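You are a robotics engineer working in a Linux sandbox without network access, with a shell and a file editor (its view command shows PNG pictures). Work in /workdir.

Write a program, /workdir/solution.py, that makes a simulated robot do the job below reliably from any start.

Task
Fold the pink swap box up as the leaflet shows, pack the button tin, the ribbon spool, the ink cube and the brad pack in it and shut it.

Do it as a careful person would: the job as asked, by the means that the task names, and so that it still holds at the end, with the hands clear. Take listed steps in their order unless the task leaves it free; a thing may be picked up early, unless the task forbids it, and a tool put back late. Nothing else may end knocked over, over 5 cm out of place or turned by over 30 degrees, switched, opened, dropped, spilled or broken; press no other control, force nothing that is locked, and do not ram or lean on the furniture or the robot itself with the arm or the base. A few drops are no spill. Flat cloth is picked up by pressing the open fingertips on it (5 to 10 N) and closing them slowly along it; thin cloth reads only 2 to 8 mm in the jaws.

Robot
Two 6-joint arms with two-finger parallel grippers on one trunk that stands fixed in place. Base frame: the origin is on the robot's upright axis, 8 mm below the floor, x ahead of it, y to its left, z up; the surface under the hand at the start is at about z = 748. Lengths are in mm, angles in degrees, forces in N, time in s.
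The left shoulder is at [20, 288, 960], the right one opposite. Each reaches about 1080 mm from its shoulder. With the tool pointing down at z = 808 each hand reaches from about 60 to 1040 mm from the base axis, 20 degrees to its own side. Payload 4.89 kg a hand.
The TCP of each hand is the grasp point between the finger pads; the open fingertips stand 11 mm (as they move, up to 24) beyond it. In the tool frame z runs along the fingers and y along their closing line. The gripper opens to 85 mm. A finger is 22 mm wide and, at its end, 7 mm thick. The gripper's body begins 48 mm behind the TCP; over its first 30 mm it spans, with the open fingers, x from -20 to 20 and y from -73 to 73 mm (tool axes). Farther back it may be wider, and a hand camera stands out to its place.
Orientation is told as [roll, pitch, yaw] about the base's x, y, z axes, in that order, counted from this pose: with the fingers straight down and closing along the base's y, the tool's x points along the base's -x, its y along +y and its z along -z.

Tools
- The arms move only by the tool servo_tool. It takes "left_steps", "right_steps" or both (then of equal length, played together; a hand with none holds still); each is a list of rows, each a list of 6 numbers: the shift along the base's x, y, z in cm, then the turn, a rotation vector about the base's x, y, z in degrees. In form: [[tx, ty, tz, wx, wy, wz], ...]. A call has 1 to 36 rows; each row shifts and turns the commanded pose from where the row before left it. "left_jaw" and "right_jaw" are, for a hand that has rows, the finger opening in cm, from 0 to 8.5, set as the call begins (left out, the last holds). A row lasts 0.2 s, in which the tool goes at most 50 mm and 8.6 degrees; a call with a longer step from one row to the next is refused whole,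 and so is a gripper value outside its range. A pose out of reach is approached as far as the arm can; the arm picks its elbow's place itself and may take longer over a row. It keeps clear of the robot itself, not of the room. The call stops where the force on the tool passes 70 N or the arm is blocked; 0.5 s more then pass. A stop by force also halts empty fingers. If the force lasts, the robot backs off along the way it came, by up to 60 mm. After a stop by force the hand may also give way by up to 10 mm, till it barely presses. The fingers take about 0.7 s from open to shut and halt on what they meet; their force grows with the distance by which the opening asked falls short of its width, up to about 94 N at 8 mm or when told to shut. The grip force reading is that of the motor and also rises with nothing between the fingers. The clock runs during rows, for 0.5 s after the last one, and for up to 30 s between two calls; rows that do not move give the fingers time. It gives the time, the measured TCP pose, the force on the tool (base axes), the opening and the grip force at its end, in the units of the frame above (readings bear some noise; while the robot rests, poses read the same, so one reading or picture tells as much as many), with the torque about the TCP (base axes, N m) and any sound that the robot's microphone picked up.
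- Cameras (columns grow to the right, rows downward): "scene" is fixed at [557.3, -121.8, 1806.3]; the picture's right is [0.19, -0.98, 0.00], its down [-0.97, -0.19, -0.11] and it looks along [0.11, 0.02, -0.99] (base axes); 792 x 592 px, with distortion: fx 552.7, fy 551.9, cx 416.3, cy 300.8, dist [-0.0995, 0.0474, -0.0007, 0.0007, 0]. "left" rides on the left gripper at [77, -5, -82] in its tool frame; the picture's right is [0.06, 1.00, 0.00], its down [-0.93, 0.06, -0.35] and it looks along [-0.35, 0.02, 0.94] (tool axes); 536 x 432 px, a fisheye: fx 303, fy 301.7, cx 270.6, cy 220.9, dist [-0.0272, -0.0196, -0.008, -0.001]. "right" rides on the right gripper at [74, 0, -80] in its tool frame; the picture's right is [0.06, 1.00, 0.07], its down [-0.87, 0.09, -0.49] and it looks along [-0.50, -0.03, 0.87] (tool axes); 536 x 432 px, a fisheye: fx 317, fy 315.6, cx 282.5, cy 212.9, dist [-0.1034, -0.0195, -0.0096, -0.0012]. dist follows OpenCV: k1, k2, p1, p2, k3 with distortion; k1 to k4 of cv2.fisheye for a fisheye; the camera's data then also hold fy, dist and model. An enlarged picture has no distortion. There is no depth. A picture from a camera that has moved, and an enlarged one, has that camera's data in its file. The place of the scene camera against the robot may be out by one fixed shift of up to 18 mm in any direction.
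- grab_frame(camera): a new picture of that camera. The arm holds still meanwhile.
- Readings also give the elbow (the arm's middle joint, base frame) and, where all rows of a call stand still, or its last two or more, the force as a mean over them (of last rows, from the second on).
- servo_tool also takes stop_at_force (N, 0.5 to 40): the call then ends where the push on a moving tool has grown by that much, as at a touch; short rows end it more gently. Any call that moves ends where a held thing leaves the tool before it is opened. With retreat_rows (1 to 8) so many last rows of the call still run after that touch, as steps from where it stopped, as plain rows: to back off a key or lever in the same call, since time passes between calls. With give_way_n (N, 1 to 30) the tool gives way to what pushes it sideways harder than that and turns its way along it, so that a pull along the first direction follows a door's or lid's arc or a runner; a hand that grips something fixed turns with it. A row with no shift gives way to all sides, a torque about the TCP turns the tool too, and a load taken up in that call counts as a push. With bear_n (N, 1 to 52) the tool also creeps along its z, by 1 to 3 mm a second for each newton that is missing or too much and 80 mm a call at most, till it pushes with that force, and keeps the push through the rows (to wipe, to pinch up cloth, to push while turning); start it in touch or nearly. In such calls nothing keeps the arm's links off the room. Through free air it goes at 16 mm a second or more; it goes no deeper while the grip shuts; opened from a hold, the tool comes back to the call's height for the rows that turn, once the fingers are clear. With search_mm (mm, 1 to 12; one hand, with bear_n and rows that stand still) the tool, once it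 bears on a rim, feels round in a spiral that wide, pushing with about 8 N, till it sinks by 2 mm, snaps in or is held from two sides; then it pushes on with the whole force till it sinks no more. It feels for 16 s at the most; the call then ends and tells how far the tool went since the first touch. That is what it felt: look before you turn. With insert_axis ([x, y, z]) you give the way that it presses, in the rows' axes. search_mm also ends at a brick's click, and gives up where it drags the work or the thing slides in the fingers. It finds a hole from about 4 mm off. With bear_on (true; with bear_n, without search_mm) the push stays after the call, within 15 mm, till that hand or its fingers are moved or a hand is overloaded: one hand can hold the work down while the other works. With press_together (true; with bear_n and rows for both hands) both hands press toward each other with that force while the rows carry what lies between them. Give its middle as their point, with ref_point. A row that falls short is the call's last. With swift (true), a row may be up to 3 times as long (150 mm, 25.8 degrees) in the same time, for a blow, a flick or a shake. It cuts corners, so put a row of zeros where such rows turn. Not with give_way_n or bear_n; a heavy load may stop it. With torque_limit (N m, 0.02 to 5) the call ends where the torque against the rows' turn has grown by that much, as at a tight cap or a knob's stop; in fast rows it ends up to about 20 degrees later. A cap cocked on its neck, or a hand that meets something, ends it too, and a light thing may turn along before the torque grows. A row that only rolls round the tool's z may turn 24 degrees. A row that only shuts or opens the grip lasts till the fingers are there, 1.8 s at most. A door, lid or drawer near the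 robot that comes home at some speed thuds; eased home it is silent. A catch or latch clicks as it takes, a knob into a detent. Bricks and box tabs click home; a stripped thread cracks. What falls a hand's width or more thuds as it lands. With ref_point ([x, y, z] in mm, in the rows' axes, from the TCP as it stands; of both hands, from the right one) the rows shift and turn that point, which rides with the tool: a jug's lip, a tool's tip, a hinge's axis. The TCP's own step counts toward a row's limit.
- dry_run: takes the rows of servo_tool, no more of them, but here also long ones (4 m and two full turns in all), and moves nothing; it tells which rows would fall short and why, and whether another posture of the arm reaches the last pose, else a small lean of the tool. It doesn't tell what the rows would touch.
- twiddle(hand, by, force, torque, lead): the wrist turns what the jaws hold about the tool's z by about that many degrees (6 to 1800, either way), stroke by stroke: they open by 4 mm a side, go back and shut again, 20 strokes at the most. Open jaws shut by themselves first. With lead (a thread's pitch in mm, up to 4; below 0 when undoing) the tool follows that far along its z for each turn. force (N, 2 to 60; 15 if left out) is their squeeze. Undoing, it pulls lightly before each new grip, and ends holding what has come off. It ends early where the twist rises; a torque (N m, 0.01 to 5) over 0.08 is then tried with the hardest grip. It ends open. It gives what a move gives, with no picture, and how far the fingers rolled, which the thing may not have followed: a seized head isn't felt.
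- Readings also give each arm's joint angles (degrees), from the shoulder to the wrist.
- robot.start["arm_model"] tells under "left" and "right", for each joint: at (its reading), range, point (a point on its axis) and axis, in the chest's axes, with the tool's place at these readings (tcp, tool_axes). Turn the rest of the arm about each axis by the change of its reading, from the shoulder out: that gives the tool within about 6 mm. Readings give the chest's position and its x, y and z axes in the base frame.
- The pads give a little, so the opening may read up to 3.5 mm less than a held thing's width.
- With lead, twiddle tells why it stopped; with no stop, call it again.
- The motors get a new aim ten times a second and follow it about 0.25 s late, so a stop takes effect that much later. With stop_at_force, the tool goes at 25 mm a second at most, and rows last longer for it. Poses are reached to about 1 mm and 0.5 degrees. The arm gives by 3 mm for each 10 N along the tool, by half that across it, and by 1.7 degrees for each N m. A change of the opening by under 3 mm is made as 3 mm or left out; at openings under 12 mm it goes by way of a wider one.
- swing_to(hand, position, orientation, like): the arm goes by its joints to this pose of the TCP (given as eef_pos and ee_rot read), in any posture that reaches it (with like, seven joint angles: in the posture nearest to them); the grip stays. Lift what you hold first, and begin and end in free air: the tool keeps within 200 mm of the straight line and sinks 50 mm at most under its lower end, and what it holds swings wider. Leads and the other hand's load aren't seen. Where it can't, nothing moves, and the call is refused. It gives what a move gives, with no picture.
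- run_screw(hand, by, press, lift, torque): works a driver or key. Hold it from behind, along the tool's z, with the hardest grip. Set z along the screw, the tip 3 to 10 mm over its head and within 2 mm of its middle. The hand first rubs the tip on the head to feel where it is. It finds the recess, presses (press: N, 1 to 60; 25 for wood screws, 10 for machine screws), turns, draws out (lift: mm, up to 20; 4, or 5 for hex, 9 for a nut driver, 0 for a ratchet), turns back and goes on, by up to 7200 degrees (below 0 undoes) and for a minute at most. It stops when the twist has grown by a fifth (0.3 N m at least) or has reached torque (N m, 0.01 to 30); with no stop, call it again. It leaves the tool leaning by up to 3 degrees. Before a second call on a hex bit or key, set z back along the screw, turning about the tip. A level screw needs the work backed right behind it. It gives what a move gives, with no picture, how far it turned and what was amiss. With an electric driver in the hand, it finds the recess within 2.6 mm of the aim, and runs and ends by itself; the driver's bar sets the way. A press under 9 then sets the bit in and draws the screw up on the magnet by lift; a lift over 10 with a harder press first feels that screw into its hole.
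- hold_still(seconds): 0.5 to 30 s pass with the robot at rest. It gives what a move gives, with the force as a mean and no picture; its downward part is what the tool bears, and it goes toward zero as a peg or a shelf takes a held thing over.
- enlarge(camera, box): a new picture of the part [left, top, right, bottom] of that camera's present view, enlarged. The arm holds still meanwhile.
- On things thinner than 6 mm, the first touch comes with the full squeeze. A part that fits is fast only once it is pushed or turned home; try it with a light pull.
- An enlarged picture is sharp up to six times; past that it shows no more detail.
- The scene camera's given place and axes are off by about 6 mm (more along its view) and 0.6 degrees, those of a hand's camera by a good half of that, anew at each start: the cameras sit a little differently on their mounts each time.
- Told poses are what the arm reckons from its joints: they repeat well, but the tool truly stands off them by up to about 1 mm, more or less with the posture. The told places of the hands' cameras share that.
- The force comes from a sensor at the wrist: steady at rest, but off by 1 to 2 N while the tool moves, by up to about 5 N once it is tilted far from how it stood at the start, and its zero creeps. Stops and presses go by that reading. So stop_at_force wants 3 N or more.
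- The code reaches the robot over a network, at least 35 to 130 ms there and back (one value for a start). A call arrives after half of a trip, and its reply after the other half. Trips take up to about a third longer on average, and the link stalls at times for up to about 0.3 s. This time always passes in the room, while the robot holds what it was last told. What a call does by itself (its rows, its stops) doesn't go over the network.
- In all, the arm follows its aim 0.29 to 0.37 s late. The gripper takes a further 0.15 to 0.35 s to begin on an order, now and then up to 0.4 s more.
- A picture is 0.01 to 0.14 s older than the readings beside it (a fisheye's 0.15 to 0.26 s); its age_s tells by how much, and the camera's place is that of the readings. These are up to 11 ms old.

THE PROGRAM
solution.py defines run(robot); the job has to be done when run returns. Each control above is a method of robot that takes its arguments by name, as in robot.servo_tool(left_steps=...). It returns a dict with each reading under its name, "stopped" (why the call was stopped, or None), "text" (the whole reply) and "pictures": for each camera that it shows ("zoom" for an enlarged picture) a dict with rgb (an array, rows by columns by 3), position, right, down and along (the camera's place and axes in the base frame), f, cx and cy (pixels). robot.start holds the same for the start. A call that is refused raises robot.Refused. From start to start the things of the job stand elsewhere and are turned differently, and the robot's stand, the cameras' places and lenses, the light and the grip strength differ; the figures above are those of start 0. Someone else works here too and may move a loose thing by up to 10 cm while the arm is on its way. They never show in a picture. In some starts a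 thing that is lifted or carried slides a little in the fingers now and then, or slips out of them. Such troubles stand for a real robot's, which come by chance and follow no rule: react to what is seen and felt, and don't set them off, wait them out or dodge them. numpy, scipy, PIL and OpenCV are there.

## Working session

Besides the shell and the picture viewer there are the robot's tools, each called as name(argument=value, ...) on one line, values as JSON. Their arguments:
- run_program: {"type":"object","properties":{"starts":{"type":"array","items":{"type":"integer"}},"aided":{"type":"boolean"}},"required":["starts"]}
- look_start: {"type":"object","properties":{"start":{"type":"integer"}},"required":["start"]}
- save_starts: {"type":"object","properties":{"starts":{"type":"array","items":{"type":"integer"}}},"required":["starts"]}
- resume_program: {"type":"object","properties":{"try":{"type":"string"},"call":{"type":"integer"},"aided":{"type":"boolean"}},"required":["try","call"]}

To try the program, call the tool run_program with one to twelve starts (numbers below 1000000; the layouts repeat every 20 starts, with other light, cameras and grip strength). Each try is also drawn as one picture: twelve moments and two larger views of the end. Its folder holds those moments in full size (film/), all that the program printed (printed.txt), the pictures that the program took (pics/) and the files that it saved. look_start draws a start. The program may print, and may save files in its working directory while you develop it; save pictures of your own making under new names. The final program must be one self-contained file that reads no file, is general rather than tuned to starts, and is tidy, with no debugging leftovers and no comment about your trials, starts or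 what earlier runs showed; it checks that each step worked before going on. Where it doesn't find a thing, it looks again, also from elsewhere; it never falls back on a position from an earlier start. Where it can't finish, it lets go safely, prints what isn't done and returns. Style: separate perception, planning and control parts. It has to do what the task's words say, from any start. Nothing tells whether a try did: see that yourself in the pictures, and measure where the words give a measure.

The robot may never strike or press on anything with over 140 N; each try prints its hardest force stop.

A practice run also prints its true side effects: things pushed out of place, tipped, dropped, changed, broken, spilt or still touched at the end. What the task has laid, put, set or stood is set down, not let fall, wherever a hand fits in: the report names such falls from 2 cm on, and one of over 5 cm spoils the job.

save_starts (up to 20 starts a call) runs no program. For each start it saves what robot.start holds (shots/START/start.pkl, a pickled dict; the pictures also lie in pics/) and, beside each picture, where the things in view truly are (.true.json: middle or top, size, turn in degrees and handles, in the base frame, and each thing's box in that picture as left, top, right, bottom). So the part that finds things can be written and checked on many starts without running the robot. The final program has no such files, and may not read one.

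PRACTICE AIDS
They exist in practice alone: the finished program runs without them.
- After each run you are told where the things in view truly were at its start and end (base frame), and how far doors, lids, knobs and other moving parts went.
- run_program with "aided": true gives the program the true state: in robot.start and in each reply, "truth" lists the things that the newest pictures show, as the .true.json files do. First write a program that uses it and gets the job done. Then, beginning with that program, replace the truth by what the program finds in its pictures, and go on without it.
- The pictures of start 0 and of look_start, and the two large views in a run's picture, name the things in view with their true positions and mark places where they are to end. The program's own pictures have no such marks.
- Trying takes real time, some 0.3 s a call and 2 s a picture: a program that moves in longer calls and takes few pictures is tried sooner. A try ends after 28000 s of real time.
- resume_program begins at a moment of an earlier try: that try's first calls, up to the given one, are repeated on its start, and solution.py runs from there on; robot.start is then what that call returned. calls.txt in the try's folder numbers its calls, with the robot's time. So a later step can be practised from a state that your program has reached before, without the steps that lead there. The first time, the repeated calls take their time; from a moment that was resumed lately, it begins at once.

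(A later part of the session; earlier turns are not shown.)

```bash
cd /workdir && cat src/00_head.py src/10_models.py src/20_see.py
```

```text
"""Fold the pink swap box as its leaflet shows, pack the four supplies in it and shut it.

Parts: geometry, models (box and arms), perception, planning, control, and the job itself.
Lengths are in mm, angles in degrees, forces in N. A pose is a 4 x 4 matrix in the base frame.
"""
import contextlib
import functools
import itertools
import re
from collections import namedtuple

import cv2
import numpy as np
from scipy import ndimage
from scipy.spatial import cKDTree
from scipy.spatial.transform import Rotation


class Trouble(Exception):
    """The job cannot go on."""


class Blocked(Exception):
    """A step did not go as planned; it may be tried again after a fresh look."""


class OutOfReach(Blocked):
    """An arm fell short of a pose."""


# ======================================================================================
# Geometry
# ======================================================================================

X, Y, Z = np.eye(3)
DOWN = np.diag([-1.0, 1.0, -1.0, 1.0])


def unit(vector):
    vector = np.asarray(vector, float)
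    return vector / np.maximum(np.linalg.norm(vector, axis=-1, keepdims=True), 1e-9)


def cos(degrees):
    return np.cos(np.radians(degrees))


def sin(degrees):
    return np.sin(np.radians(degrees))


def atan2(y, x):
    return np.degrees(np.arctan2(y, x))


def shift(x=0.0, y=0.0, z=0.0):
    pose = np.eye(4)
    pose[:3, 3] = x, y, z
    return pose


def turn(axis, degrees=1.0):
    pose = np.eye(4)
    pose[:3, :3] = cv2.Rodrigues(np.radians(degrees) * np.asarray(axis, float))[0]
    return pose


def tilt(degrees, toward=0.0):
    """The turn that makes the z axis lean toward a bearing in the xy plane."""
    return turn([-sin(toward), cos(toward), 0], degrees)


def carry(pose, points):
    return np.asarray(points, float) @ pose[:3, :3].T + pose[:3, 3]


def inverse(pose):
    return np.linalg.inv(pose)


def difference(start, end):
    """The shift and the rotation vector that lead from one pose to another."""
    spin = Rotation.from_matrix(end[:3, :3] @ start[:3, :3].T).as_rotvec(degrees=True)
    return end[:3, 3] - start[:3, 3], spin


def steps(first, last, stride):
    """Even steps from first to last, both included, none longer than stride."""
    return np.linspace(first, last, max(2, int(np.ceil(abs(last - first) / stride)) + 1))


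def circle(radius):
    bearings = np.arange(0, 360, 15)[:, None]
    return radius * (cos(bearings) * X + sin(bearings) * Y)


def at_height(points, z=0.0):
    """Points of the xy plane as points in space."""
    return np.column_stack([points, np.full(len(points), z)])


def along_outline(corners, stride):
    """Points round a closed polygon."""
    corners = np.asarray(corners, float)
    sides = zip(corners, np.roll(corners, -1, axis=0))
    return np.vstack([np.linspace(a, b, int(np.linalg.norm(b - a) / stride) + 1, endpoint=False)
                      for a, b in sides])


def outside(corners, points):
    """How far points lie outside a convex, anticlockwise polygon; below 0 within it."""
    runs = unit(np.roll(corners, -1, axis=0) - corners)
    outward = np.stack([runs[:, 1], -runs[:, 0]], axis=1)
    return (points[..., :2] @ outward.T - (corners * outward).sum(axis=1)).max(axis=-1)


# ======================================================================================
# Model of the box
# ======================================================================================

CARD = 3.0
SIDES = ("left side", "right side")
EARS = ("left front ear", "left back ear", "right front ear", "right back ear")
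WINGS = ("left wing", "right wing")
FRONT = ("front wall", "wall top", "inner wall")
TRAY = SIDES + EARS + FRONT

# In the flat blank x runs to its right side and y to the lid, from the middle of the base.
# A panel leaves its hinge along its bearing and ends at its length.
Panel = namedtuple("Panel", "parent hinge bearing length outline")


def blank_panels():
    def mirrored(points):
        return [(-x, y) for x, y in reversed(points)]

    middle = {
        "base": (None, 0.0, 0, 0.0, [(91.5, -81.5), (91.5, 81.5)]),
        "front wall": ("base", -81.5, -90, 50.2, [(92.5, -131.7), (92.5, -81.5)]),
        "wall top": ("front wall", -131.7, -90, 6.6, [(89.0, -138.3), (89.5, -131.7)]),
        "inner wall": ("wall top", -138.3, -90, 47.2, [(85.4, -185.5), (89.0, -138.3)]),
        "back wall": ("base", 81.5, 90, 50.3, [(92.5, 81.5), (92.5, 131.8)]),
        "lid": ("back wall", 131.8, 90, 152.8, [(87.0, 131.8), (87.0, 284.6)]),
        "flap": ("lid", 284.6, 90, 42.2, [(82.5, 284.6), (70.0, 326.8)]),
    }
    ear = [(95.5, 78.3), (139.7, 78.3), (139.7, 118.5), (129.5, 137.4), (95.5, 137.4)]
    wing = [(87.0, 138.0), (96.0, 139.3), (103.5, 144.0), (111.0, 153.0), (121.0, 168.0),
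            (129.2, 184.0), (129.2, 261.5), (87.0, 279.0)]
    side = [(91.5, -78.3), (141.8, -78.3), (141.8, 78.3), (91.5, 78.3)]
    paired = {
        "side": ("base", (91.5, 0.0), 0, 50.3, side),
        "front ear": ("side", (91.5, -78.3), -90, 59.1, [(x, -y) for x, y in reversed(ear)]),
        "back ear": ("side", (91.5, 78.3), 90, 59.1, ear),
        "wing": ("lid", (87.0, 220.0), 0, 42.2, wing),
    }
    panels = {name: Panel(parent, (0.0, y), bearing, length, np.array(half + mirrored(half)))
              for name, (parent, y, bearing, length, half) in middle.items()}
    for name, (parent, (x, y), bearing, length, outline) in paired.items():
        left, right = SIDES if parent == "side" else (parent, parent)
        panels["left " + name] = Panel(left, (-x, y), 180 - bearing, length,
                                       np.array(mirrored(outline)))
        panels["right " + name] = Panel(right, (x, y), bearing, length, np.array(outline))
    return panels


PANELS = blank_panels()


def on_panel(name, points, margin=0.0):
    """Which points of the flat blank lie on this panel."""
    return outside(PANELS[name].outline, points) <= margin


def panel_points(name, stride=12.0):
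    corners = PANELS[name].outline
    low, high = corners.min(axis=0), corners.max(axis=0)
    grid = np.mgrid[low[0]:high[0]:stride, low[1]:high[1]:stride].reshape(2, -1).T
    return at_height(np.vstack([grid[on_panel(name, grid, -stride / 3)], along_outline(corners, stride)]))


PANEL_POINTS = {name: panel_points(name) for name in PANELS}
HINGES = {name: shift(*panel.hinge) @ turn(Z, panel.bearing) for name, panel in PANELS.items()}


class Box:
    """Where the box stands (x, y, table height, yaw) and how far each panel is folded."""

    def __init__(self, x, y, z, yaw):
        self.place = np.array([x, y, z, yaw], float)
        self.folds = {name: 0.0 for name in PANELS if name != "base"}

    @property
    def pose(self):
        return shift(*self.place[:3]) @ turn(Z, self.place[3])

    @property
    def swing(self):
        """How far the lid has come over, from 0 when it lies flat to 180 when it is shut."""
        return self.folds["back wall"] + self.folds["lid"]

    def folded(self, folds):
        box = Box(*self.place)
        box.folds = {**self.folds, **folds}
        return box

    def moved(self, x=0.0, y=0.0, yaw=0.0):
        box = self.folded({})
        box.place += x, y, 0.0, yaw
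        return box

    def hinge(self, name):
        """A panel's hinge: x as the unfolded panel would lie, y along the crease, z inside."""
        return self.sheet(PANELS[name].parent) @ HINGES[name]

    def sheet(self, name):
        """The pose that carries a panel's middle plane from the flat blank to where it is."""
        if name == "base":
            return self.pose @ shift(z=CARD / 2)
        return self.hinge(name) @ turn(Y, -self.folds[name]) @ inverse(HINGES[name])

    def reach(self, name, radius=None):
        """How far out from the base and how high a panel's end, or a point on its way, stands."""
        point = carry(self.sheet(name) @ HINGES[name], (radius or PANELS[name].length) * X)
        while PANELS[name].parent != "base":
            name = PANELS[name].parent
        out, _, height = carry(inverse(self.hinge(name)), point)
        return out, height + CARD / 2

    def points(self, names=PANELS):
        return np.vstack([carry(self.sheet(name), PANEL_POINTS[name]) for name in names])

    def raised_points(self):
        points = self.points()
        return points[points[:, 2] > self.place[2] + 2 * CARD]


# ======================================================================================
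# Model of the arms
# ======================================================================================

HANDS = ("left", "right")
OTHER = {"left": "right", "right": "left"}
OPEN = 85.0
HALF_WIDTH, THICKNESS = 11.0, 7.0
FINGER_BALLS, HAND_BALLS = 6, 13


def fingertip(gap):
    """How far the fingertips stand beyond the TCP at this opening."""
    return float(np.interp(gap, [0, 20, 40, 60, 75, 85], [23.7, 23.9, 22.2, 18.8, 14.8, 11.0]))


def gripper_balls(gap):
    """Balls (x, y, z, radius) in the tool frame that stand for the gripper and the last link."""
    tip = fingertip(gap)
    finger = [(gap / 2 + 2, tip - 11, 11), (gap / 2 + 3, tip - 28, 11), (gap / 2 + 17, tip - 54, 20),
              (42 + gap / 8, -58, 22)]
    balls = [(0, side * y, z, radius) for y, z, radius in finger for side in (-1, 1)]
    balls += [(78, 0, -92, 26), (45, 0, -100, 20), (-45, 0, -92, 22)]
    balls += [(0, 0, z, 42) for z in (-85, -120, -160, -200, -240, -270)]
    return np.array(balls, float)


class Arm:
    """Kinematics of one six-joint arm in its elbow-up posture; the right mirrors the left."""

    UPPER, FORE, OFFSET, WRIST, TOOL, TRUNK = 425.0, 392.0, 133.7, 100.0, 242.0, 190.0

    def __init__(self, hand, start):
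        model = start["arm_model"][hand]
        self.shoulder = np.add(start["chest position"], model["point"][0])
        self.limits = np.delete(np.array(model["range"]), 2, axis=0)
        self.mirror = np.array([1.0, 1.0 if hand == "left" else -1.0, 1.0])

    def solve(self, poses):
        """Joint angles, the spare reach and the links' places for an array of poses."""
        poses = np.asarray(poses)
        along, camera = poses[..., :3, 2] * self.mirror, poses[..., :3, 0] * self.mirror
        wrist = (poses[..., :3, 3] - self.shoulder) * self.mirror - self.TOOL * along
        radius = np.maximum(np.hypot(wrist[..., 0], wrist[..., 1]), self.OFFSET)
        swing = -atan2(wrist[..., 1], wrist[..., 0]) - np.degrees(np.arcsin(self.OFFSET / radius))
        ahead = np.stack([cos(swing), -sin(swing), 0 * swing], axis=-1)
        across = np.cross(Z, ahead)
        link = unit(np.cross(along, across))
        knee = wrist - self.WRIST * link
        out, up = (knee * ahead).sum(-1), knee[..., 2]
        span = np.hypot(out, up)
        bend = (span ** 2 - self.UPPER ** 2 - self.FORE ** 2) / (2 * self.UPPER * self.FORE)
        bend = np.degrees(np.arccos(np.clip(bend, -1, 1)))
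        rise = atan2(out, up) - atan2(self.FORE * sin(bend), self.UPPER + self.FORE * cos(bend))
        nod = rise + bend + atan2(link[..., 2], (link * ahead).sum(-1))
        wag = np.degrees(np.arccos(np.clip(-(along * across).sum(-1), -1, 1)))
        roll = atan2((np.cross(link, camera) * along).sum(-1), -(link * camera).sum(-1))
        spare = np.minimum(self.UPPER + self.FORE - span, radius - self.TRUNK)
        elbow = self.UPPER * (sin(rise)[..., None] * ahead + cos(rise)[..., None] * Z)
        joints = np.stack([swing, rise, bend, nod, wag, roll], axis=-1)
        return joints, spare, (elbow, knee, link, across)

    def orientation(self, joints):
        swing, rise, bend, nod, wag, roll = joints
        pose = (turn(Z, -swing) @ turn(Y, rise + bend - nod) @ turn(X, wag - 90) @ turn(Z, roll)
                @ DOWN)
        flip = np.diag([*self.mirror, 1.0])
        return flip @ pose @ flip

    def ease(self, poses):
        """The least margin (mm or degrees) to the arm's limits along a path; below 0 it fails."""
        joints, spare, _ = self.solve(poses)
        margin = np.minimum(joints - self.limits[:, 0], self.limits[:, 1] - joints).min(axis=-1) - 4
        margin = np.minimum(margin, 72 - np.abs(joints[..., 4] - 90))
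        margin = np.minimum(margin, spare - 8).min(axis=-1)
        leap = np.abs(np.diff(joints, axis=-2, prepend=joints[..., :1, :])).max(axis=(-1, -2))
        return np.where(leap > 150, np.minimum(margin, -50.0), margin)

    def balls(self, poses, gap):
        """Centres and radii of the balls that stand for the whole arm at each pose."""
        poses = np.asarray(poses)
        elbow, knee, link, across = self.solve(poses)[2]
        end = knee + self.OFFSET * across
        links = [(knee + d * link, 42) for d in (50, 0, -25)]
        links += [(knee + d * across, 42) for d in (60, 110, 155)]
        links += [(end + (elbow - end) * k / 7 - 7 * across, 44 + 3 * k) for k in range(1, 8)]
        links += [(elbow * k / 4 - 138 * across, 70) for k in range(5)]
        centres = np.stack([centre for centre, _ in links], axis=-2) * self.mirror + self.shoulder
        own = gripper_balls(gap)
        hand = np.einsum("...ij,kj->...ki", poses[..., :3, :3], own[:, :3]) + poses[..., None, :3, 3]
        return (np.concatenate([hand, centres], axis=-2),
                np.concatenate([own[:, 3], [radius for _, radius in links]]))

    def glide(self, start, end, count):
        """A straight way on which the tool turns the way round that the joints allow."""
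        first, last = self.solve([start, end])[0]
        return [shift(*(start + k * (end - start))[:3, 3]) @ self.orientation(first + k * (last - first))
                for k in np.arange(1, count + 1) / count]


# ======================================================================================
# Perception: pictures
# ======================================================================================

PINKWARD = np.array([3.0, 1.7], np.float32)


class View:
    """One picture, with the camera's place and the parts of the arms that may hide things."""

    def __init__(self, camera, picture, balls, mounts):
        self.camera, self.picture, self.balls, self.mounts = camera, picture, balls, mounts
        self.rgb = cv2.GaussianBlur(picture["rgb"].astype(np.float32), (0, 0), 0.7)
        self.told = np.eye(4)
        self.told[:3] = np.column_stack([picture[key] for key in ("right", "down", "along", "position")])
        self.clear = self.unmasked()
        self.chroma, self.pink, self.pinkness = chroma(self.rgb), None, None

    @property
    def pose(self):
        """The told pose, put right by what has been found out about this camera's mount."""
        error = self.mounts[self.camera].reshape(2, 3)
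        move, spin = error @ self.told[:3, :3] if self.camera == "scene" else error
        return self.told @ shift(*move) @ turn(spin)

    def project(self, points):
        x, y, z = np.moveaxis(carry(inverse(self.pose), points), -1, 0)
        lens, spread = self.picture, np.maximum(np.hypot(x, y), 1e-9)
        k = np.zeros(5) if lens.get("dist") is None else lens["dist"]
        angle = np.arctan2(spread, z)
        if lens.get("model") == "fisheye":
            scale = np.where(angle < 1.1, angle * np.polyval([*k[3::-1], 1], angle ** 2), 9) / spread
            u, v = x * scale, y * scale
        else:
            x, y = (np.tan(np.minimum(angle, 1.2)) / spread * part for part in (x, y))
            square = x * x + y * y
            scale = np.polyval([k[4], k[1], k[0], 1], np.minimum(square, 1.3))
            u = x * scale + 2 * k[2] * x * y + k[3] * (square + 2 * x * x)
            v = y * scale + 2 * k[3] * x * y + k[2] * (square + 2 * y * y)
        return np.stack([lens["f"] * u + lens["cx"], (lens.get("fy") or lens["f"]) * v + lens["cy"]], axis=-1)

    def unmasked(self):
        """1 where the picture shows the room, 0 where it shows the robot or the lens's dark rim."""
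        clear = np.ones(self.rgb.shape[:2], np.float32)
        if self.picture.get("model") == "fisheye":
            rim = self.project(carry(self.pose, circle(sin(54)) + cos(54) * Z))
            clear = cv2.fillPoly(0 * clear, [rim.astype(np.int32)], 1.0)
        eye = self.pose[:3, 3]
        for centre, radius in zip(*self.balls):
            sight = unit(centre - eye)
            if np.linalg.norm(centre - eye) > 2 * radius and sight @ self.pose[:3, 2] > 0.3:
                side = unit(np.cross(sight, self.pose[:3, 0]))
                rim = self.project(centre + circle(radius + 3) @ [side, np.cross(sight, side), sight])
                cv2.fillPoly(clear, [np.clip(rim, -5000, 5000).astype(np.int32)], 0.0)
        return clear

    def sample(self, image, points):
        pixels = self.project(points).astype(np.float32)
        shape = pixels.shape[:-1] + image.shape[2:]
        if not pixels.size:
            return np.zeros(shape)
        return cv2.remap(image, pixels.reshape(len(pixels), -1, 2), None, cv2.INTER_LINEAR).reshape(shape)

    def shows(self, points):
        return self.sample(self.clear, points) > 0.99

    def tell_pink(self, pink, table):
        """Scale the colours from 0, for grey and for the table, to 1 for the card."""
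        tint, contrast = self.chroma - pink, pink - table
        pinkness = 1 + np.minimum(tint @ PINKWARD, tint @ contrast / max(contrast @ contrast, 0.15 ** 2))
        self.pink, self.pinkness = pink, np.clip(pinkness, 0, 1).astype(np.float32)

    def cast(self, points, height):
        """Where the lines of sight through the points meet a level plane."""
        eye = self.pose[:3, 3]
        return eye + (points - eye) * (height - eye[2]) / np.minimum(points[..., 2:] - eye[2], -20)


def level_grid(centre, half, cell):
    """Points on a level square about a centre; the first index runs along x, the second along y."""
    x, y = np.meshgrid(*2 * [np.arange(-half, half + cell / 2, cell)], indexing="ij")
    return np.stack([x, y, 0 * x], axis=-1) + centre


def chroma(rgb):
    """Redness and blueness, which hardly change with the brightness."""
    logs = np.log(rgb + 6)
    return np.stack([logs[..., 0] - logs[..., 1], logs[..., 2] - logs[..., 1]], axis=-1)


def blur(image, cells):
    return cv2.GaussianBlur(image.astype(np.float32), (0, 0), cells)


def correlate(image, kernel):
    return cv2.filter2D(image.astype(np.float32), -1, kernel.astype(np.float32),
                        borderType=cv2.BORDER_CONSTANT)


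def peak(image):
    return np.unravel_index(image.argmax(), image.shape)
```

```bash
cd /workdir && cat src/30_routes.py
```

```text
# ======================================================================================
# Planning: the fingers' routes
# ======================================================================================
# A route maps names to legs in the order in which they run. Creases spring back by about
# two fifths, so each one is bent well past square and held there for some seconds.

Leg = namedtuple("Leg", "poses gap stride swing dwell push limit", defaults=(45.0, 8.0, 0.0, 0.0, 0.0))
ACROSS = turn(Z, 90)
UPRIGHT = {"back wall": 90.0, "lid": 0.0}
LID_AT_REST = {"back wall": 25.0, "lid": 14.0}
TUCK = 60.0, 76.0
AJAR, TUCKED, SHUT = 150.0, 172.0, 178.0
SLOTS = dict(zip(SUPPLIES, itertools.product((-1, 1), (-25.0, 39.0))))


def touch(frame, point, facing=np.eye(4), spot=(0.0, 0.0, 0.0), gap=0.0):
    """The tool pose that puts a spot of the fingers on a point of the frame.

    The spot is counted from the middle of the fingertips, with y along the closing line and z
    toward the wrist; facing turns these axes against the frame's.
    """
    return frame @ shift(*point) @ facing @ shift(-spot[0], -spot[1], fingertip(gap) - spot[2]) @ DOWN


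def above(pose, height):
    return shift(z=height) @ pose


def behind(pose, distance):
    return pose @ shift(z=-distance)


def sweep(hinge, facing, radius, angles, along=0.0):
    """Poses in which the shut fingertips push a panel's outer face round its hinge."""
    poses = []
    for angle in angles:
        panel = hinge @ turn(Y, -angle)
        corner = np.clip(5 * facing[:3, :3].T @ panel[:3, 2], -1, 1) * (HALF_WIDTH, THICKNESS, 0)
        poses.append(touch(np.eye(4), carry(panel, (radius, along, -CARD / 2)), facing, corner))
    return poses


def bearing_of(frame):
    return turn(Z, atan2(frame[1, 0], frame[0, 0]))


def walk_route(floor, length, gap, roll, hand, force=7.0):
    """Get a flat edge off the table: one finger rubs it up, the other takes it over from below.

    Returns the legs and a function that places the second finger's corner in the hinge's plane.
    """
    half, skew, push = gap / 2 + THICKNESS, 5.0 * 74 / (gap + 14), 4.5
    rise = 2 * half * sin(roll) + 0.6
    edge = np.sqrt(length ** 2 - rise ** 2) - push

    def pose(point, yaw, tip, finger, up=0.0):
        facing = turn(Z, hand * yaw) @ turn(X, hand * tip)
        return touch(floor, point, facing, (-HALF_WIDTH, hand * finger * half, up), gap)

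    def first(out, height, yaw=skew, tip=0.0):
        return pose((out, hand * half, height), yaw, tip, 1)

    def second(out, height, up=0.0, level=False):
        return pose((out, spot[1], height), *((0, 0) if level else (-skew, roll)), -1, up)

    spot = edge, hand * half * (1 - 2 * cos(roll)), 0.6
    return {
        "near": Leg([first(length + 5, 95), first(length + 5, 6)], gap),
        "land": Leg([first(length + 5, -2)] * 2, gap, 3.0, push=3.5),
        "slide": Leg([first(length - push, -2)] * 2, gap, 3.0, push=force),
        "rub": Leg([first(edge, rise, skew, roll), first(edge, rise, 0, roll), second(edge, 0.6)],
                   gap, 4.0, 2.5),
    }, second


def side_routes(box, name, bend=167, dwell=6.0):
    hinge, fold = box.hinge(name), box.folds[name]
    floor, facing = hinge @ shift(z=-CARD / 2), bearing_of(hinge)
    ahead = sweep(hinge, facing, 40, steps(max(30, fold - 25), bend, 16))
    back = sweep(hinge, facing, 40, steps(bend - 17, 70, 20))
    finish = {"bend": Leg(ahead, 0.0, dwell=dwell), "leave": Leg(back + [above(back[-1], 60)], 0.0)}
    beside = touch(floor, (60, 0, 10))
    if fold > 20:
        yield {"near": Leg([above(beside, 85), beside], 0.0), **finish}
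        return
    for hand in (1, -1):
        route, finger = walk_route(floor, PANELS[name].length, 60.0, 4.5, hand, 9.5)
        arc = [finger(46 * cos(angle), 46 * sin(angle) - 5) for angle in (20, 30, 45, 60)]
        yield {**route, "raise": Leg(arc, 60.0, 8.0), "regrip": Leg([beside] * 2, 0.0), **finish}


def ear_routes(box, name, bend):
    """Sweep an upright ear round with the flank of the shut fingers.

    Its tip must not dip into the creases under it, so a side that isn't locked yet is first eased
    outward, and the fingers push low down and climb as they go.
    """
    side = PANELS[name].parent
    hinge = box.folded({side: 90.0}).hinge(name)
    end = -np.sign(hinge[2, 1])

    def easing(facing, angle):
        return touch(np.eye(4), carry(box.hinge(side) @ turn(Y, -angle), (42, 62 * end, 12)), facing)

    def pushing(facing, angle):
        ear = hinge @ turn(Y, -angle)
        height = np.interp(angle, (-60, 0, 100), (16, 8, 28))
        flank = 12.5 + (50 - height) * max(facing[:3, 2] @ ear[:3, 2], 0)
        return touch(np.eye(4), carry(ear, (45, -height * end, -CARD / 2 - flank)), facing)

    for (lean, toward), yaw in itertools.product(((18, 40), (18, 0), (18, 75), (8, 30), (0, 0)), (0, 90)):
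        facing = bearing_of(box.hinge(side)) @ tilt(lean, toward * end) @ turn(Z, yaw)
        ease = [easing(facing, angle) for angle in (112, 80, 86)]
        ease = [above(ease[0], 60), *ease, above(ease[-1], 28)] if box.folds["front wall"] < 80 else []
        ahead = [pushing(facing, angle) for angle in steps(box.folds[name] - 22, bend, 16)]
        back = [pushing(facing, angle) for angle in steps(bend - 20, 68, 25)]
        yield {"near": Leg([*ease, above(ahead[0], 58 if ease else 85), ahead[0]], 0.0, 30.0),
               "bend": Leg(ahead[1:], 0.0, dwell=5.0, limit=12.0),
               "leave": Leg(back + [above(back[-1], 70)], 0.0)}


def front_raise_routes(box):
    floor = box.hinge("front wall") @ shift(z=-CARD / 2)
    over = [(53.5, 74), (30.5, 86), (2.5, 90), (-21.5, 84), (-35.5, 70), (-40.5, 56)]
    for hand in (1, -1):
        route, finger = walk_route(floor, 104.0, 42.0, 8.0, hand)
        arc = [finger(*point) for point in ((93.5, 14), (86.5, 28), (76.5, 48))]
        roll = [finger(*point, level=True) for point in over]
        yield {**route,
               "raise": Leg(arc + roll, 42.0, 12.0, 4.0, 3.0),
               "leave": Leg(roll[-2:0:-1] + [finger(70, 80, level=True), finger(75, 125, level=True)],
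                            42.0, 22.0)}


def front_lock_routes(box):
    """Roll the wall top and the inner wall over the ears, and clasp them with the tabs over their slots.

    The tabs would wedge on the base under a plain squeeze, so the hand rocks to lift them on.
    """
    def astride(out, height, lean=0.0, gap=0.0):
        return touch(box.hinge("front wall"), (out, aside, height - CARD / 2), tilt(lean) @ ACROSS,
                     (0, gap / 2, 0), gap)

    def spot(wall, over):
        top = min(97, max(over / 2, over - 10))
        out, height = box.folded(dict(zip(FRONT, (wall, top, over - top)))).reach("inner wall", 35)
        return out + CARD / 2 * sin(wall + over), height - 0.5

    def clasping(over, lean):
        out, height = spot(90, over)
        gap = (1 - out) / cos(lean) + 30 * max(-sin(lean), 0)
        return Leg([astride(out + 1, height, lean, gap)] * 2, gap)

    for aside in (-30, 30):
        bends = (45, 42), (60, 55), (75, 70), (88, 85), (90, 100), (90, 112)
        if box.folds["front wall"] > 80:
            bends = bends[-1:]
            near = Leg([above(astride(*spot(*bends[0]), 20, 52), 110)], 52.0)
        elif box.folds["inner wall"] < 30:
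            out = 45 + max(box.reach("inner wall")[0], 0)
            near = Leg([astride(out, height, 20, 52) for height in (135, 78)], 52.0)
        else:
            way, bends = ((-5, 145), (-5, 76), (-57, 75)), bends[3:]
            near = Leg([astride(*point, 32, 70) for point in way], 70.0, 15.0)
        rock = zip(np.linspace(-9, -4, 11), np.clip(np.linspace(-13, 13, 11), -9, 8))
        yield {"near": near,
               "roll": Leg([astride(*spot(*bend), 20, 52) for bend in bends], 52.0, 10.0),
               "turn": clasping(132, 6),
               "clasp": clasping(150, -8),
               "rock": Leg([astride(out, 24, lean) for out, lean in rock] + [astride(-3.3, 23)], 0.0),
               "squeeze": Leg([astride(-3.3, 23)] * 2, 0.0),
               "ease": Leg([astride(-3.3, 23)] * 5, 9.0),
               "open": Leg([astride(out, 23) for out in (-3.3, -3.3, -3.3, -12, -20)], OPEN),
               "leave": Leg([astride(-20, 135)], OPEN, 25.0)}


def back_routes(box):
    """Lift the flap's edge; the finger climbs faster than the edge, or only the lid's crease would bend."""
    floor, (out, height) = box.hinge("back wall") @ shift(z=-CARD / 2), box.reach("flap")
    way = ((8, 243), (15, 244.5), (25, 246), (35, 247), (50, 248), (65, 247), (76, 243), (85, 237), (93, 232))
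    for hand in (1, -1):
        route, finger = walk_route(floor, 245.8, 60.0, 12.0, hand)
        arc = [finger(radius * cos(angle), radius * sin(angle), 14) for angle, radius in way
               if radius * cos(angle) < out - 4]
        if height > 20:
            route = {"near": Leg([finger(out + 14, height + 80), finger(out + 14, height, 16)], 60.0)}
        yield {**route,
               "raise": Leg(arc, 60.0, 20.0, 4.0, 2.0),
               "leave": Leg(arc[-2:-6:-1] + [finger(215, 135), finger(245, 150), finger(245, 220)], 60.0)}


def wall_share(box):
    """The part of the lid's swing that the back wall's crease takes; the lid's own takes the rest."""
    return np.clip(box.folds["back wall"] / max(box.swing, 1), 0.2, 0.85)


def lid_raised(box, angle):
    wall = wall_share(box) * angle
    return box.folded({"back wall": wall, "lid": angle - wall})


def lid_upright(box, wall):
    return box.folded({"back wall": wall, "lid": 90 - wall, "flap": 0.0})


def lid_routes(box):
    """Push the half-raised lid upright with one open finger and pinch it from above."""
    hinge, rest = box.hinge("back wall"), box.swing

    def hooking(angle, clear=0.0):
        out, height = lid_raised(box, angle).reach("flap")
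        return touch(hinge, (out + clear, 0, height), ACROSS, (0, -OPEN / 2, 25), OPEN)

    out, height = lid_raised(box, 90).reach("lid", 132)
    hold = touch(hinge, (out, 0, height - CARD / 2), ACROSS)
    yield {"near": Leg([above(hooking(rest, 14), 75), hooking(rest, 14)], OPEN),
           "raise": Leg([hooking(angle) for angle in steps(rest, 79, 8)], OPEN, 25.0),
           "narrow": Leg([above(hold, 35)] * 3, 16.0, 4.0),
           "lower": Leg([hold], 16.0, 12.0),
           "pinch": Leg([hold] * 3, 0.0)}


def wall_arc(box, pose, fold):
    """Poses in which the pinched lid stays upright while it leads the back wall round to a fold."""
    grip = inverse(box.sheet("lid")) @ pose
    walls = steps(box.folds["back wall"], fold, 15)[1:]
    return [lid_upright(box, wall).sheet("lid") @ grip for wall in walls]


def balanced(box):
    """The box with its lid upright and its back wall where the two set creases' springs balance."""
    return lid_upright(box, 46 + lid_raised(box, 90).folds["back wall"] / 4)


def lid_release(box, pose):
    """Poses with their openings that ease the lid back; let go at once, it would shove the box away."""
    for lean in (9, 18, 27, 36):
        leaning = box.folded({name: box.folds[name] * (1 - lean / 90) for name in UPRIGHT})
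        following = shift(*(leaning.hinge("flap") - box.hinge("flap"))[:3, 3]) @ pose
        yield [following], 4 + 65 * sin(lean)
    yield [following, above(following, 90)], OPEN


def slide_routes(box, move):
    """Take the box by a raised side and slide it over the table."""
    for name, lean in itertools.product(SIDES, (0, 20, -20)):
        if box.folds[name] > 75:
            start = touch(box.hinge(name), (0, 0, 28), tilt(lean, 90) @ ACROSS)
            end = shift(*move) @ start
            yield {"near": Leg([above(start, 90), start], 40.0, 30.0),
                   "pinch": Leg([start] * 3, 0.0),
                   "slide": Leg([end], 0.0, 15.0),
                   "open": Leg([end] * 3, 40.0),
                   "leave": Leg([above(end, 90)], 40.0)}


def spin_leg(box, pose, yaw, move):
    """Slide the held box, then turn it about the middle of its base."""
    grip = inverse(box.pose) @ pose
    return Leg([box.moved(*move[:2], part).pose @ grip for part in steps(0, yaw, 7.9)], 0.0, 15.0)


def wing_routes(box, name):
    """Sweep a wing of the upright lid round, near its top, where that pries least at the lid's pinch."""
    hinge, bend = above(box.hinge(name), 28), 169
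    for lean in (55, 65, 75):
        facing = bearing_of(hinge) @ tilt(lean) @ ACROSS
        start, *first = sweep(hinge, facing, 34, [-40, *steps(8, 72, 13)])
        back = sweep(hinge, facing, 34, steps(bend - 20, 70, 25))
        yield {"near": Leg([behind(start, 90), start], 0.0),
               "break": Leg(first, 0.0),
               "bend": Leg(sweep(hinge, facing, 34, steps(84, bend, 13)), 0.0),
               "leave": Leg(back + [behind(back[-1], 110)], 0.0, dwell=0.5)}


def twisted(pose, pinch, wing, twist):
    """A pose turned along with a lid that twists in its pinch under the push on a wing."""
    return pinch @ turn(Z, np.sign(PANELS[wing].hinge[0]) * twist) @ inverse(pinch) @ pose


def flap_routes(box, pose):
    """Slide the pinch up from the lid to the flap and break the flap's crease by swinging the lid back."""
    names, bent, eased = ("back wall", "lid", "flap"), (19, 4, 120), (74, 6, 60)

    def swing(first, last):
        return [box.folded(dict(zip(names, folds))).sheet("flap") @ inverse(box.sheet("flap"))
                for folds in np.linspace(first, last, 14)]

    there = swing([box.folds[name] for name in names], bent)
    back = swing(bent, eased)[1::2] + swing(eased, (38, 14, 66))[4::3]
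    for lean in (0, 20, -20):
        pinch = above(pose, 33) @ shift(z=fingertip(0)) @ turn(Y, lean) @ shift(z=-fingertip(0))
        yield {"loosen": Leg([pose] * 2, 12.0),
               "slide": Leg([pinch], 12.0, 12.0),
               "pinch": Leg([pinch] * 3, 0.0),
               "bend": Leg([move @ pinch for move in there], 0.0, dwell=4.0),
               "back": Leg([move @ pinch for move in back], 0.0),
               "open": Leg([back[-1] @ pinch] * 2, 60.0),
               "leave": Leg([behind(back[-1] @ pinch, 80)], 60.0)}


def tuck_folds(box):
    """The lid's folds while its flap is led in; a lid that is ajar is taken about where it stands."""
    return steps(np.clip(box.swing - 93, TUCK[0], TUCK[1] - 3), TUCK[1], 2.0)


def shut_routes(box):
    """Stand the back wall up, then fold the lid over with one open finger while the other backs that wall.

    The wings pass over the back ears only if the wall leads. So the lid is lifted just enough for
    the fingers to get down behind it; they push at its foot, and only then spread over the crease.
    """
    back, rest = box.hinge("back wall"), box.swing

    def hooking(angle, clear=0.0):
        out, height = lid_raised(box, angle).reach("lid")
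        lean, depth = (np.interp(angle, (35, 70), ends) for ends in ((15, 28), (24, 60)))
        point = out + clear, 0, max(height, 55)
        return touch(back, point, tilt(lean) @ ACROSS, (0, OPEN / 2 + 12, depth), OPEN)

    def pushing(wall, fold, reach, lean, gap=0.0):
        lid = inverse(back) @ box.folded({"back wall": wall}).hinge("lid") @ turn(Y, -fold)
        point = carry(lid, (reach, 0, -CARD / 2))
        return touch(back, point, tilt(lean) @ ACROSS, (0, gap / 2 + THICKNESS, 0), gap)

    def astride(fold, gap=OPEN):
        lean = np.interp(fold, (45, TUCK[0], 90), (50, 38, 9)) - (OPEN - gap) / 10
        return pushing(90, fold, ((gap + THICKNESS) * cos(lean) - 3) / sin(fold), lean, gap)

    def off(pose, *offsets):
        return [shift(*(out * back[:3, 0] + up * Z)) @ pose for out, up in offsets]

    down = [astride(fold) for fold in steps(TUCK[1] + 3, 90, 3)]
    enter = [astride(fold) for fold in tuck_folds(box)] + down[:1]
    finish = {"enter": Leg(enter, OPEN),
              "down": Leg(down, OPEN, limit=14.0),
              "leave": Leg(off(down[-1], (8, 25), (90, 130)), OPEN, 30.0)}
    if rest > AJAR:
        yield {"near": Leg(off(enter[0], (60, 110), (28, 6), (0, 0)), OPEN, limit=14.0), **finish}
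        return
    stand = [pushing(wall, 40, 10, 32 + wall / 10) for wall in steps(26, 86, 9)]
    gaps = steps(0, OPEN, 30)[1:]
    spread = stand[-1:] + [shift(*(2 * back[:3, 0])) @ astride(45, gap) for gap in gaps]
    yield {"near": Leg([above(hooking(rest, 25), 110), hooking(rest, 25)], OPEN),
           "raise": Leg([hooking(angle) for angle in steps(min(rest, 60), 66, 9)], OPEN, 22.0),
           "dive": Leg([pushing(30, 40, 70, 35), shift(*(20 * back[:3, 0])) @ stand[0]], 0.0, 12.0),
           "stand": Leg(stand, 0.0, limit=16.0),
           **{f"spread to {gap:.0f}": Leg([start] * 3 + [end], gap, 10.0)
              for gap, start, end in zip(gaps, spread, spread[1:])},
           "swing": Leg([astride(fold) for fold in steps(50, TUCK[0], 5)], OPEN, limit=14.0),
           **finish}


def tuck_route(box, hold):
    """From its hold on the front wall, the other hand bends the flap in and leads it behind that wall.

    It then backs off level, or it would drag the flap's edge up onto the wall.
    """
    facing = hold @ DOWN
    facing[:3, 3] = 0
    aside = carry(inverse(box.pose) @ hold, (0, 0, fingertip(0)))[0]

    def pushing(lid, flaps):
        hinge = box.folded({"back wall": 88.5, "lid": lid + 1.5}).hinge("flap")
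        return sweep(hinge, facing, 27, flaps, -aside)

    rest, folds = box.folds["flap"], tuck_folds(box)
    lead = [pushing(lid, [124])[0] for lid in folds]
    press = touch(box.pose, (aside, -52, 53), turn(Z, -box.place[3]) @ facing)
    away = [shift(*(up * Z - out * box.pose[:3, 1])) @ lead[-1] for out, up in ((11, 1), (22, 12), (22, 47))]
    return {"off": Leg([behind(hold, 30), behind(hold, 70)], 0.0),
            "bend": Leg(pushing(folds[0], [rest - 25, *steps(rest - 10, 124, 10)]), 0.0),
            "enter": Leg(lead, 0.0),
            "away": Leg(away, 0.0, 10.0),
            "press": Leg([above(press, 30), above(press, 8), above(press, 3), above(press, -3)], 0.0, 30.0),
            "leave": Leg([above(press, 10), behind(press, 120)], 0.0)}


def base_holds(box, bearings=range(0, 360, 45)):
    """Poses in which shut fingertips stand on the base, leaning toward one of the bearings."""
    grid = itertools.product((-42, 0, 42), (-36, 0, 36), (18, 28, 38), bearings, range(0, 360, 90))
    return np.array([touch(box.pose, (x, y, CARD + sin(lean) * (THICKNESS if roll % 180 else HALF_WIDTH)),
                           turn(Z, toward) @ tilt(lean) @ turn(Z, roll))
                     for x, y, lean, toward, roll in grid])


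def tab_press(box, hold):
    """A hold on the base, moved so that the fingers' lowest edge stands on one end of the wall top."""
    local = inverse(box.pose) @ hold
    tip, along = carry(local, fingertip(0) * Z), local[:3, 2]
    edge = tip + (tip[2] - CARD) * (along[2] * along - Z) / (1 - along[2] ** 2)
    return box.pose @ shift(*((-66 * np.sign(along[0]), -76.5, 53.2) - edge)) @ local


def wall_holds(box):
    """Poses in which the end of the shut fingers bears on the front wall's outer top edge."""
    grid = itertools.product((-20, 0, 20), (36, 42), (0, 180))
    return np.array([touch(box.pose, (x, -83, 53), turn(Z, -90) @ tilt(lean) @ ACROSS, (0, -2, 0))
                     @ turn(Z, roll) for x, lean, roll in grid])


def slot(box, name):
    """Where a supply is to stand in the box, clear of the wings and the flap."""
    side, row = SLOTS[name]
    return box.pose @ shift(side * (52 - SUPPLIES[name].width / 2), row, CARD)


def grips(box, item):
    """Pairs of poses in which to take a supply and to set it down in its slot."""
    kind = SUPPLIES[item.name]
    turns = range(0, 360, 30 if kind.round else 90 if kind.width == kind.length else 180)
    for cant, lean, yaw, facing in itertools.product((0, 10, -10), (0, 13, -13, 26, -26), turns, (90, 270)):
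        grip = touch(np.eye(4), (0, 0, 3.5 + HALF_WIDTH * abs(sin(lean))), tilt(lean), gap=kind.width)
        take = shift(*item.place) @ turn(Z, item.yaw + yaw) @ turn(X, cant) @ grip
        yield above(take, 30 * abs(sin(cant))), slot(box, item.name) @ turn(Z, facing) @ grip
```

```bash
cd /workdir && cat src/55_eyes.py && sed -n 1,330p src/60_job.py
```

```text
class Eyes:
    """Takes pictures, and keeps what has been learnt of each camera's mount and colour cast."""

    def __init__(self, rig):
        self.rig, pictures = rig, rig.now["pictures"]
        self.mounts = {camera: np.zeros(6) for camera in pictures}
        self.colours = {camera: np.array([(0.3, 0.05), (0.0, -0.2)], np.float32) for camera in pictures}
        self.first = {camera: self.view(camera, picture) for camera, picture in pictures.items()}
        self.first_poses = {hand: rig.pose(hand) for hand in HANDS}

    def view(self, camera, picture):
        view = View(camera, picture, self.rig.balls(), self.mounts)
        view.tell_pink(*self.colours[camera])
        return view

    def grab(self, camera, points=None):
        """A new picture, enlarged round the points if any are given and they are in sight."""
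        if points is not None:
            first = self.first[camera]
            if camera in HANDS:
                points = carry(self.first_poses[camera] @ inverse(self.rig.pose(camera)), points)
            pixels = np.clip(first.project(points), 0, first.clear.shape[::-1]).astype(int)
            if np.ptp(pixels, axis=0).min() > 60:
                box = [*pixels.min(axis=0).tolist(), *pixels.max(axis=0).tolist()]
                return self.view(camera, self.rig.robot.enlarge(camera=camera, box=box)["pictures"]["zoom"])
        return self.view(camera, self.rig.robot.grab_frame(camera=camera)["pictures"][camera])

    def learn_colours(self, box, views):
        """Learn how the flat box and the table round it look in each camera."""
        card, grid = box.points(), level_grid(box.place[:3], 400, 15).reshape(-1, 3)
        table = grid[np.abs(outside(hull(card), grid) - 30) < 20]
        for camera, colours in self.colours.items():
            own = [view for view in views if view.camera == camera]
            for index, points in enumerate((card, table)):
                samples = np.vstack([view.sample(view.chroma, points)[view.shows(points)] for view in own])
                if len(samples) > 50:
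                    colours[index] = np.median(samples, axis=0)
            for view in own:
                view.tell_pink(*colours)


# ======================================================================================
# The job
# ======================================================================================

WORK_AREA = 650.0, 0.0, 745.0
TRIES = 6
WING_SPRING = 3.5
ANY_FOLD = range(0, 126, 2)
FRONT_AT_REST = {"front wall": 50.0, "wall top": 38.0}
SPRUNG = {"front wall": range(0, 64, 4), "wall top": range(0, 60, 4)}
LID_SCAN = {"back wall": range(0, 94, 3), "lid": range(-2, 100, 3)}


class Bench:
    """What is known of the things on the table, kept up to date by looking."""

    def __init__(self, rig, planner):
        self.rig, self.planner, self.eyes = rig, planner, Eyes(rig)
        self.box, self.settled = Box(*WORK_AREA, 0.0), {"inner wall"}
        self.leaflet, self.items = None, {}

    @property
    def table(self):
        return self.box.place[2]

    def go(self, goals):
        self.rig.travel(goals, dict.fromkeys(goals, OPEN))

    def park(self, aside=210.0):
        self.go({hand: self.planner.park(hand, self.table, aside) for hand in HANDS})

    def pictures(self, points, margin=45.0, hands=HANDS, back=190.0, height=295.0):
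        """Views of some points from the scene camera and from the hands' lookouts."""
        self.go({hand: self.planner.home(hand, self.box.place, back, height) for hand in hands})
        around = (points[::5, None] + circle(margin)).reshape(-1, 3)
        return [self.eyes.grab(camera, around) for camera in ("scene", *hands)]

    def align(self, box, views, doubt):
        """Fit the flat box and the cameras' mounts; doubt is how far off the table's height may be."""
        self.eyes.learn_colours(box, views)
        return BoxFit(box, views, height=doubt, mounts=self.eyes.mounts).run((20, 14, 8, 5, 3, 3))

    def find_blank(self, doubt, views=()):
        """Search the table for the flat box; new pictures are taken with the arms out of the way."""
        for aside in (320.0, 210.0, ASIDE):
            if not views:
                self.park(aside)
                views = [self.eyes.grab(camera) for camera in self.eyes.mounts]
            self.eyes.mounts.update({camera: np.zeros(6) for camera in self.eyes.mounts})
            scene = [view for view in views if view.camera == "scene"]
            box = self.align(search_box(self.box, scene, 450, range(0, 360, 4)), views, doubt)
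            if agreement(box, views) > SURE:
                self.box = box
                return
            views = ()
        raise Trouble("the flat box is not to be seen")

    def calibrate(self, doubt, *yaws):
        """Learn how the cameras sit, from views of the blank; one hand also looks down at each yaw."""
        for _ in range(3):
            hand, views = self.planner.nearest(self.box.place), self.pictures(self.box.points())
            for yaw in yaws:
                self.go({hand: self.planner.overhead(hand, self.box.place, yaw),
                         OTHER[hand]: self.planner.home(OTHER[hand], self.box.place, 330)})
                views.append(self.eyes.grab(hand))
            box = self.align(self.box, views, doubt)
            if min(agreement(box, [view]) for view in views) > SURE:
                self.box = box
                return
            self.find_blank(doubt)
        raise Trouble("the cameras do not agree on where the box is")

    def look(self, *scans, hands=HANDS, back=190.0):
        """Measure the box anew, from farther off if the first pictures do not show it."""
        extremes = [{name: angles[end] for ranges in scans for name, angles in ranges.items()}
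                    for end in (0, -1)]
        points = np.vstack([self.box.folded(folds).points() for folds in ({}, *extremes)])
        for farther, margin in ((0, 45.0), (90, 150.0), (200, 200.0)):
            views = self.pictures(points, margin, hands, back + farther, 295 + farther / 3)
            found = track_box(self.box, views, scans, self.settled)
            if found:
                self.box = found
                return views
        raise Blocked("the box is not to be seen")

    def glance(self, hands):
        """A last look from where the hands are; gives the small correction that it calls for."""
        views, before = [self.eyes.grab(hand) for hand in hands], self.box.pose
        bent = [name for name, fold in self.box.folds.items() if abs(fold) > 10 and name not in self.settled]
        found = BoxFit(self.box, views, bent).run((5, 3))
        if agreement(found, views) < 0.35 or np.abs(found.place - self.box.place).max() > 5:
            raise Blocked("the box is no longer where it was")
        self.box.place = found.place
        return found.pose @ inverse(before)

    def spot(self, name, view, centre, half):
        """Look for a supply about a place, and note where it is."""
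        level = CARD if self.in_box(centre) else BOARD
        item = find_item(view, name, np.array([*centre[:2], self.table + level]), half)
        if item:
            self.items[name] = item
        return item

    def in_box(self, place):
        return bool(on_panel("base", carry(inverse(self.box.pose), place[:3])))

    def packed(self, name):
        return np.linalg.norm(self.items[name].place - slot(self.box, name)[:3, 3]) < 15

    def haunts(self, name):
        """Where to look for a supply: from where it was to the box, else by the others, else anywhere."""
        if name in self.items:
            last, box = self.items[name].place, self.box.place[:3]
            return (last, 190), ((last + box) / 2, np.linalg.norm(last - box) / 2 + 200)
        if self.items:
            return [(item.place, 190) for item in self.items.values()]
        return [] if SUPPLIES[name].round else [(self.box.place, 600)]

    def survey(self, *names):
        """Find the leaflet and these supplies, from various sides if need be; gives the scene view."""
        for aside in (210.0, ASIDE, 320.0):
            self.park(aside)
            scene = self.eyes.grab("scene")
            if self.leaflet is None:
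                self.leaflet = find_leaflet(scene, self.box)
            for view in itertools.chain([scene], map(self.eyes.grab, HANDS)):
                names = [name for name in names
                         if not any(self.spot(name, view, *haunt) for haunt in self.haunts(name))]
                if self.leaflet is not None and not names:
                    return scene
        raise Trouble("the leaflet or one of the supplies is not to be seen")


class Job:
    def __init__(self, robot):
        self.rig = Rig(robot)
        self.planner = Planner(self.rig.arms)
        self.bench = Bench(self.rig, self.planner)
        self.sides, self.unsure = SIDES, []

    @property
    def box(self):
        return self.bench.box

    def expect(self, folds):
        self.bench.box = self.box.folded({name: folds[name] for name in folds.keys() - self.bench.settled})

    def steps(self):
        """Each step with its name; a step is given its count of earlier tries and tells if it is done."""
        yield "find the box", self.get_ready
        yield "raise one side", functools.partial(self.raise_side, 0)
        yield "raise the other side", functools.partial(self.raise_side, 1)
        for ear in EARS:
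            yield f"fold in the {ear}", functools.partial(self.fold_ear, ear)
        for side in SIDES:
            yield f"square the {side}", functools.partial(self.square_side, side)
        yield "raise the front wall", self.raise_front
        yield "lock the front wall over the ears", self.lock_front
        yield "raise the back wall", self.raise_back
        yield "fold the lid's wings and flap", self.shape_lid
        for name in SUPPLIES:
            yield f"pack the {name}", functools.partial(self.pack, name)
        yield "shut the box", self.shut

    def attempt(self, step):
        reason = "it did not come out right"
        for tries in range(TRIES):
            try:
                if step(tries):
                    return
            except Blocked as hitch:
                reason = str(hitch)
                self.rig.withdraw(self.bench.table)
                self.bench.look(*self.unsure)
        raise Trouble(reason)

    # ---- moves that several steps share

    def feel_table(self):
        """Press a fingertip on the middle of the base; tells how high the table under it lies."""
        hand, spot = self.planner.nearest(self.box.place), carry(self.box.pose, CARD * Z)
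        pose = self.planner.overhead(hand, spot, 0, fingertip(0))
        self.rig.travel({hand: above(pose, HOVER), OTHER[hand]: self.planner.home(OTHER[hand], spot, 330)},
                        {hand: 0.0})
        self.rig.press(hand, pose, 16.0)
        height = self.rig.pose(hand)[2, 3] - fingertip(0) - CARD
        self.rig.move({hand: [above(pose, 5), above(pose, HOVER)]})
        return height

    def make_room(self, edge, *choices):
        """Slide the box, if need be, to where a panel's edge lies free and some routes are in reach."""
        self.slide(self.planner.roomier(self.box, [edge], choices))

    def slide(self, move):
        """Shift the box by a raised side; tells whether that was done."""
        routes = either_way(slide_routes(self.box, move))
        if not (move.any() and routes):
            return False
        homes = {hand: self.planner.home(hand, self.box.place, 330) for hand in HANDS}
        score, hand, route, _ = max((self.planner.beside(self.box, routes, hand, homes[OTHER[hand]])
                                     for hand in HANDS), key=lambda stage: stage.score)
        if score > 0:
            self.bench.go({**homes, hand: route["near"].poses[0]})
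            self.rig.follow(hand, corrected(route, self.bench.glance(HANDS)))
            self.bench.box = self.box.moved(*move[:2])
            self.bench.look()
        return score > 0

    def take_places(self, plan):
        """Bring the hands to the stage that plan(box) gives: one to its route, the other over its hold."""
        stage = plan(self.box)
        if stage.score < 0 and self.slide(self.planner.relief(self.box, plan, stage.score)):
            stage = plan(self.box)
        if stage.score < CRAMPED:
            raise Blocked("the arms have no room for it")
        worker, holder, first = stage.worker, OTHER[stage.worker], next(iter(stage.route.values()))
        self.rig.travel({worker: first.poses[0], holder: hover(stage.hold)},
                        {worker: first.gap, holder: 0.0})
        correction = self.bench.glance(HANDS)
        return stage._replace(route=corrected(stage.route, correction), hold=correction @ stage.hold)

    def pin(self, stage, force=34.0):
        self.rig.press(OTHER[stage.worker], stage.hold, force)

    def release(self, stage):
        self.rig.move({OTHER[stage.worker]: [above(stage.hold, 8), hover(stage.hold)]})

    def work(self, routes, *passing):
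        """Run one of routes(box) on the pinned box, which is braced against any push on its edge."""
        stage = self.take_places(lambda box: self.planner.pinned_stage(box, routes, passing))
        self.pin(stage)
        if "slide" in stage.route:
            push, _ = difference(stage.route["land"].poses[0], stage.route["slide"].poses[0])
            self.rig.brace(OTHER[stage.worker], 36.0 * Z + 5.0 * unit(push))
        self.rig.follow(stage.worker, stage.route)
        self.release(stage)

    def check(self, folds):
        self.expect(folds)
        self.bench.look(*self.unsure)
        return self.box.folds

    # ---- the steps

    def get_ready(self, tries):
        self.bench.find_blank(10.0, [] if tries else list(self.bench.eyes.first.values()))
        self.bench.calibrate(10.0)
        self.box.place[2] = self.feel_table()
        self.bench.calibrate(0.3, -85, 85)
        scene = self.bench.survey(*reversed(SUPPLIES))
        self.bench.look()
        outlines = self.bench.leaflet, find_board(scene, self.box, self.bench.items.values())
        self.planner.furnish(self.box, *outlines, find_table(scene, self.box, outlines))
        self.sides = sorted(SIDES, key=self.handiness, reverse=True)
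        return True

    def handiness(self, side):
        """How easily a side can be raised with the box where it is."""
        stage = self.planner.pinned_stage(self.box, lambda box: side_routes(box, side), [{side: 160}])
        move = self.planner.roomier(self.box, [side], [side_routes(self.box, side)])
        return min(stage.score, 20) - np.linalg.norm(move) / 15

    def raise_side(self, index, tries):
        side = self.sides[index]
        ears = family([side])[1:]
        self.unsure = [{side: ANY_FOLD}] + [{ear: range(-60, 40, 2)} for ear in ears]
        harder = (170, 10.0) if self.box.folds[side] > 60 else ()
        self.make_room(side, side_routes(self.box, side))
        self.work(lambda box: side_routes(box, side, *harder), {side: 90}, {side: 160})
        return self.check({side: 93.0, **dict.fromkeys(ears, -40.0)})[side] > 88

    def fold_ear(self, ear, tries):
        self.unsure = [{ear: ANY_FOLD}]
        bend = 157 + 5 * (self.box.folds[ear] > 60)
        self.work(lambda box: ear_routes(box, ear, bend), *({ear: fold} for fold in (90, 120, bend)))
        return self.check({ear: 89.0, PANELS[ear].parent: 85.0})[ear] > 85 - tries

    def square_side(self, side, tries):
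        self.unsure = []
        if self.box.folds[side] < 89:
            self.work(lambda box: side_routes(box, side, 99, 3.0))
            self.check({side: 90.0})
        return self.box.folds[side] > 86.5

    def raise_front(self, tries):
        self.unsure = [SPRUNG]
        raised = self.box.folded(FRONT_AT_REST)
        self.make_room("inner wall", front_raise_routes(self.box), front_lock_routes(raised))
        self.work(front_raise_routes, {"front wall": 90}, {"front wall": 90, "wall top": 80})
        return self.check(FRONT_AT_REST)["front wall"] > 35

    def lock_front(self, tries):
        if not self.bench.settled and self.box.folds["front wall"] < 65:
            self.bench.look({**SPRUNG, "inner wall": range(0, 72, 8)})
        stage = self.take_places(self.planner.lock_stage)
        self.pin(stage, 23.0)
        self.bench.settled.clear()
        self.unsure = [dict(zip(FRONT, (range(38, 96, 4), range(30, 96, 12), range(0, 100, 8))))]
        worker, helper = stage.worker, OTHER[stage.worker]
        self.rig.follow(worker, stage.route, "near", "roll", "turn")
        try:
            self.seat_tabs(stage)
        finally:
            self.rig.move({helper: [above(self.rig.aims[helper], 15), hover(self.rig.aims[helper])]})
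            self.rig.follow(worker, stage.route, "open", "leave")
        locked = dict.fromkeys(FRONT, 90.0)
        if self.check(locked)["front wall"] < 84 or ("click" not in self.rig.heard and tries < 2):
            return False
        self.expect({**locked, **dict.fromkeys(SIDES + EARS[::2], 90.0)})
        self.bench.settled.update(TRAY)
        return True

    def seat_tabs(self, stage):
        """One hand squeezes the doubled wall flat, and eases its grip once the other bears on the top."""
        worker, helper, press = stage.worker, OTHER[stage.worker], tab_press(self.box, stage.hold)
        self.rig.relax(helper, 5.0)
        for _ in range(3):
            self.rig.follow(worker, stage.route, "clasp", "rock")
            if self.rig.gap(worker) < 4 * CARD:
                break
        else:
            raise Blocked("the tabs wedge on the base")
        self.rig.move({helper: [above(stage.hold, 75), above(press, 20)]})
        for force in (35.0, 41.0, 47.0):
            self.rig.follow(worker, stage.route, "squeeze")
            self.rig.press(helper, press, force)
            self.rig.follow(worker, stage.route, "ease")
            if "click" in self.rig.heard:
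                return self.rig.jaws(worker, 16.0, 3)
            self.rig.move({helper: [above(press, 10)]})
```

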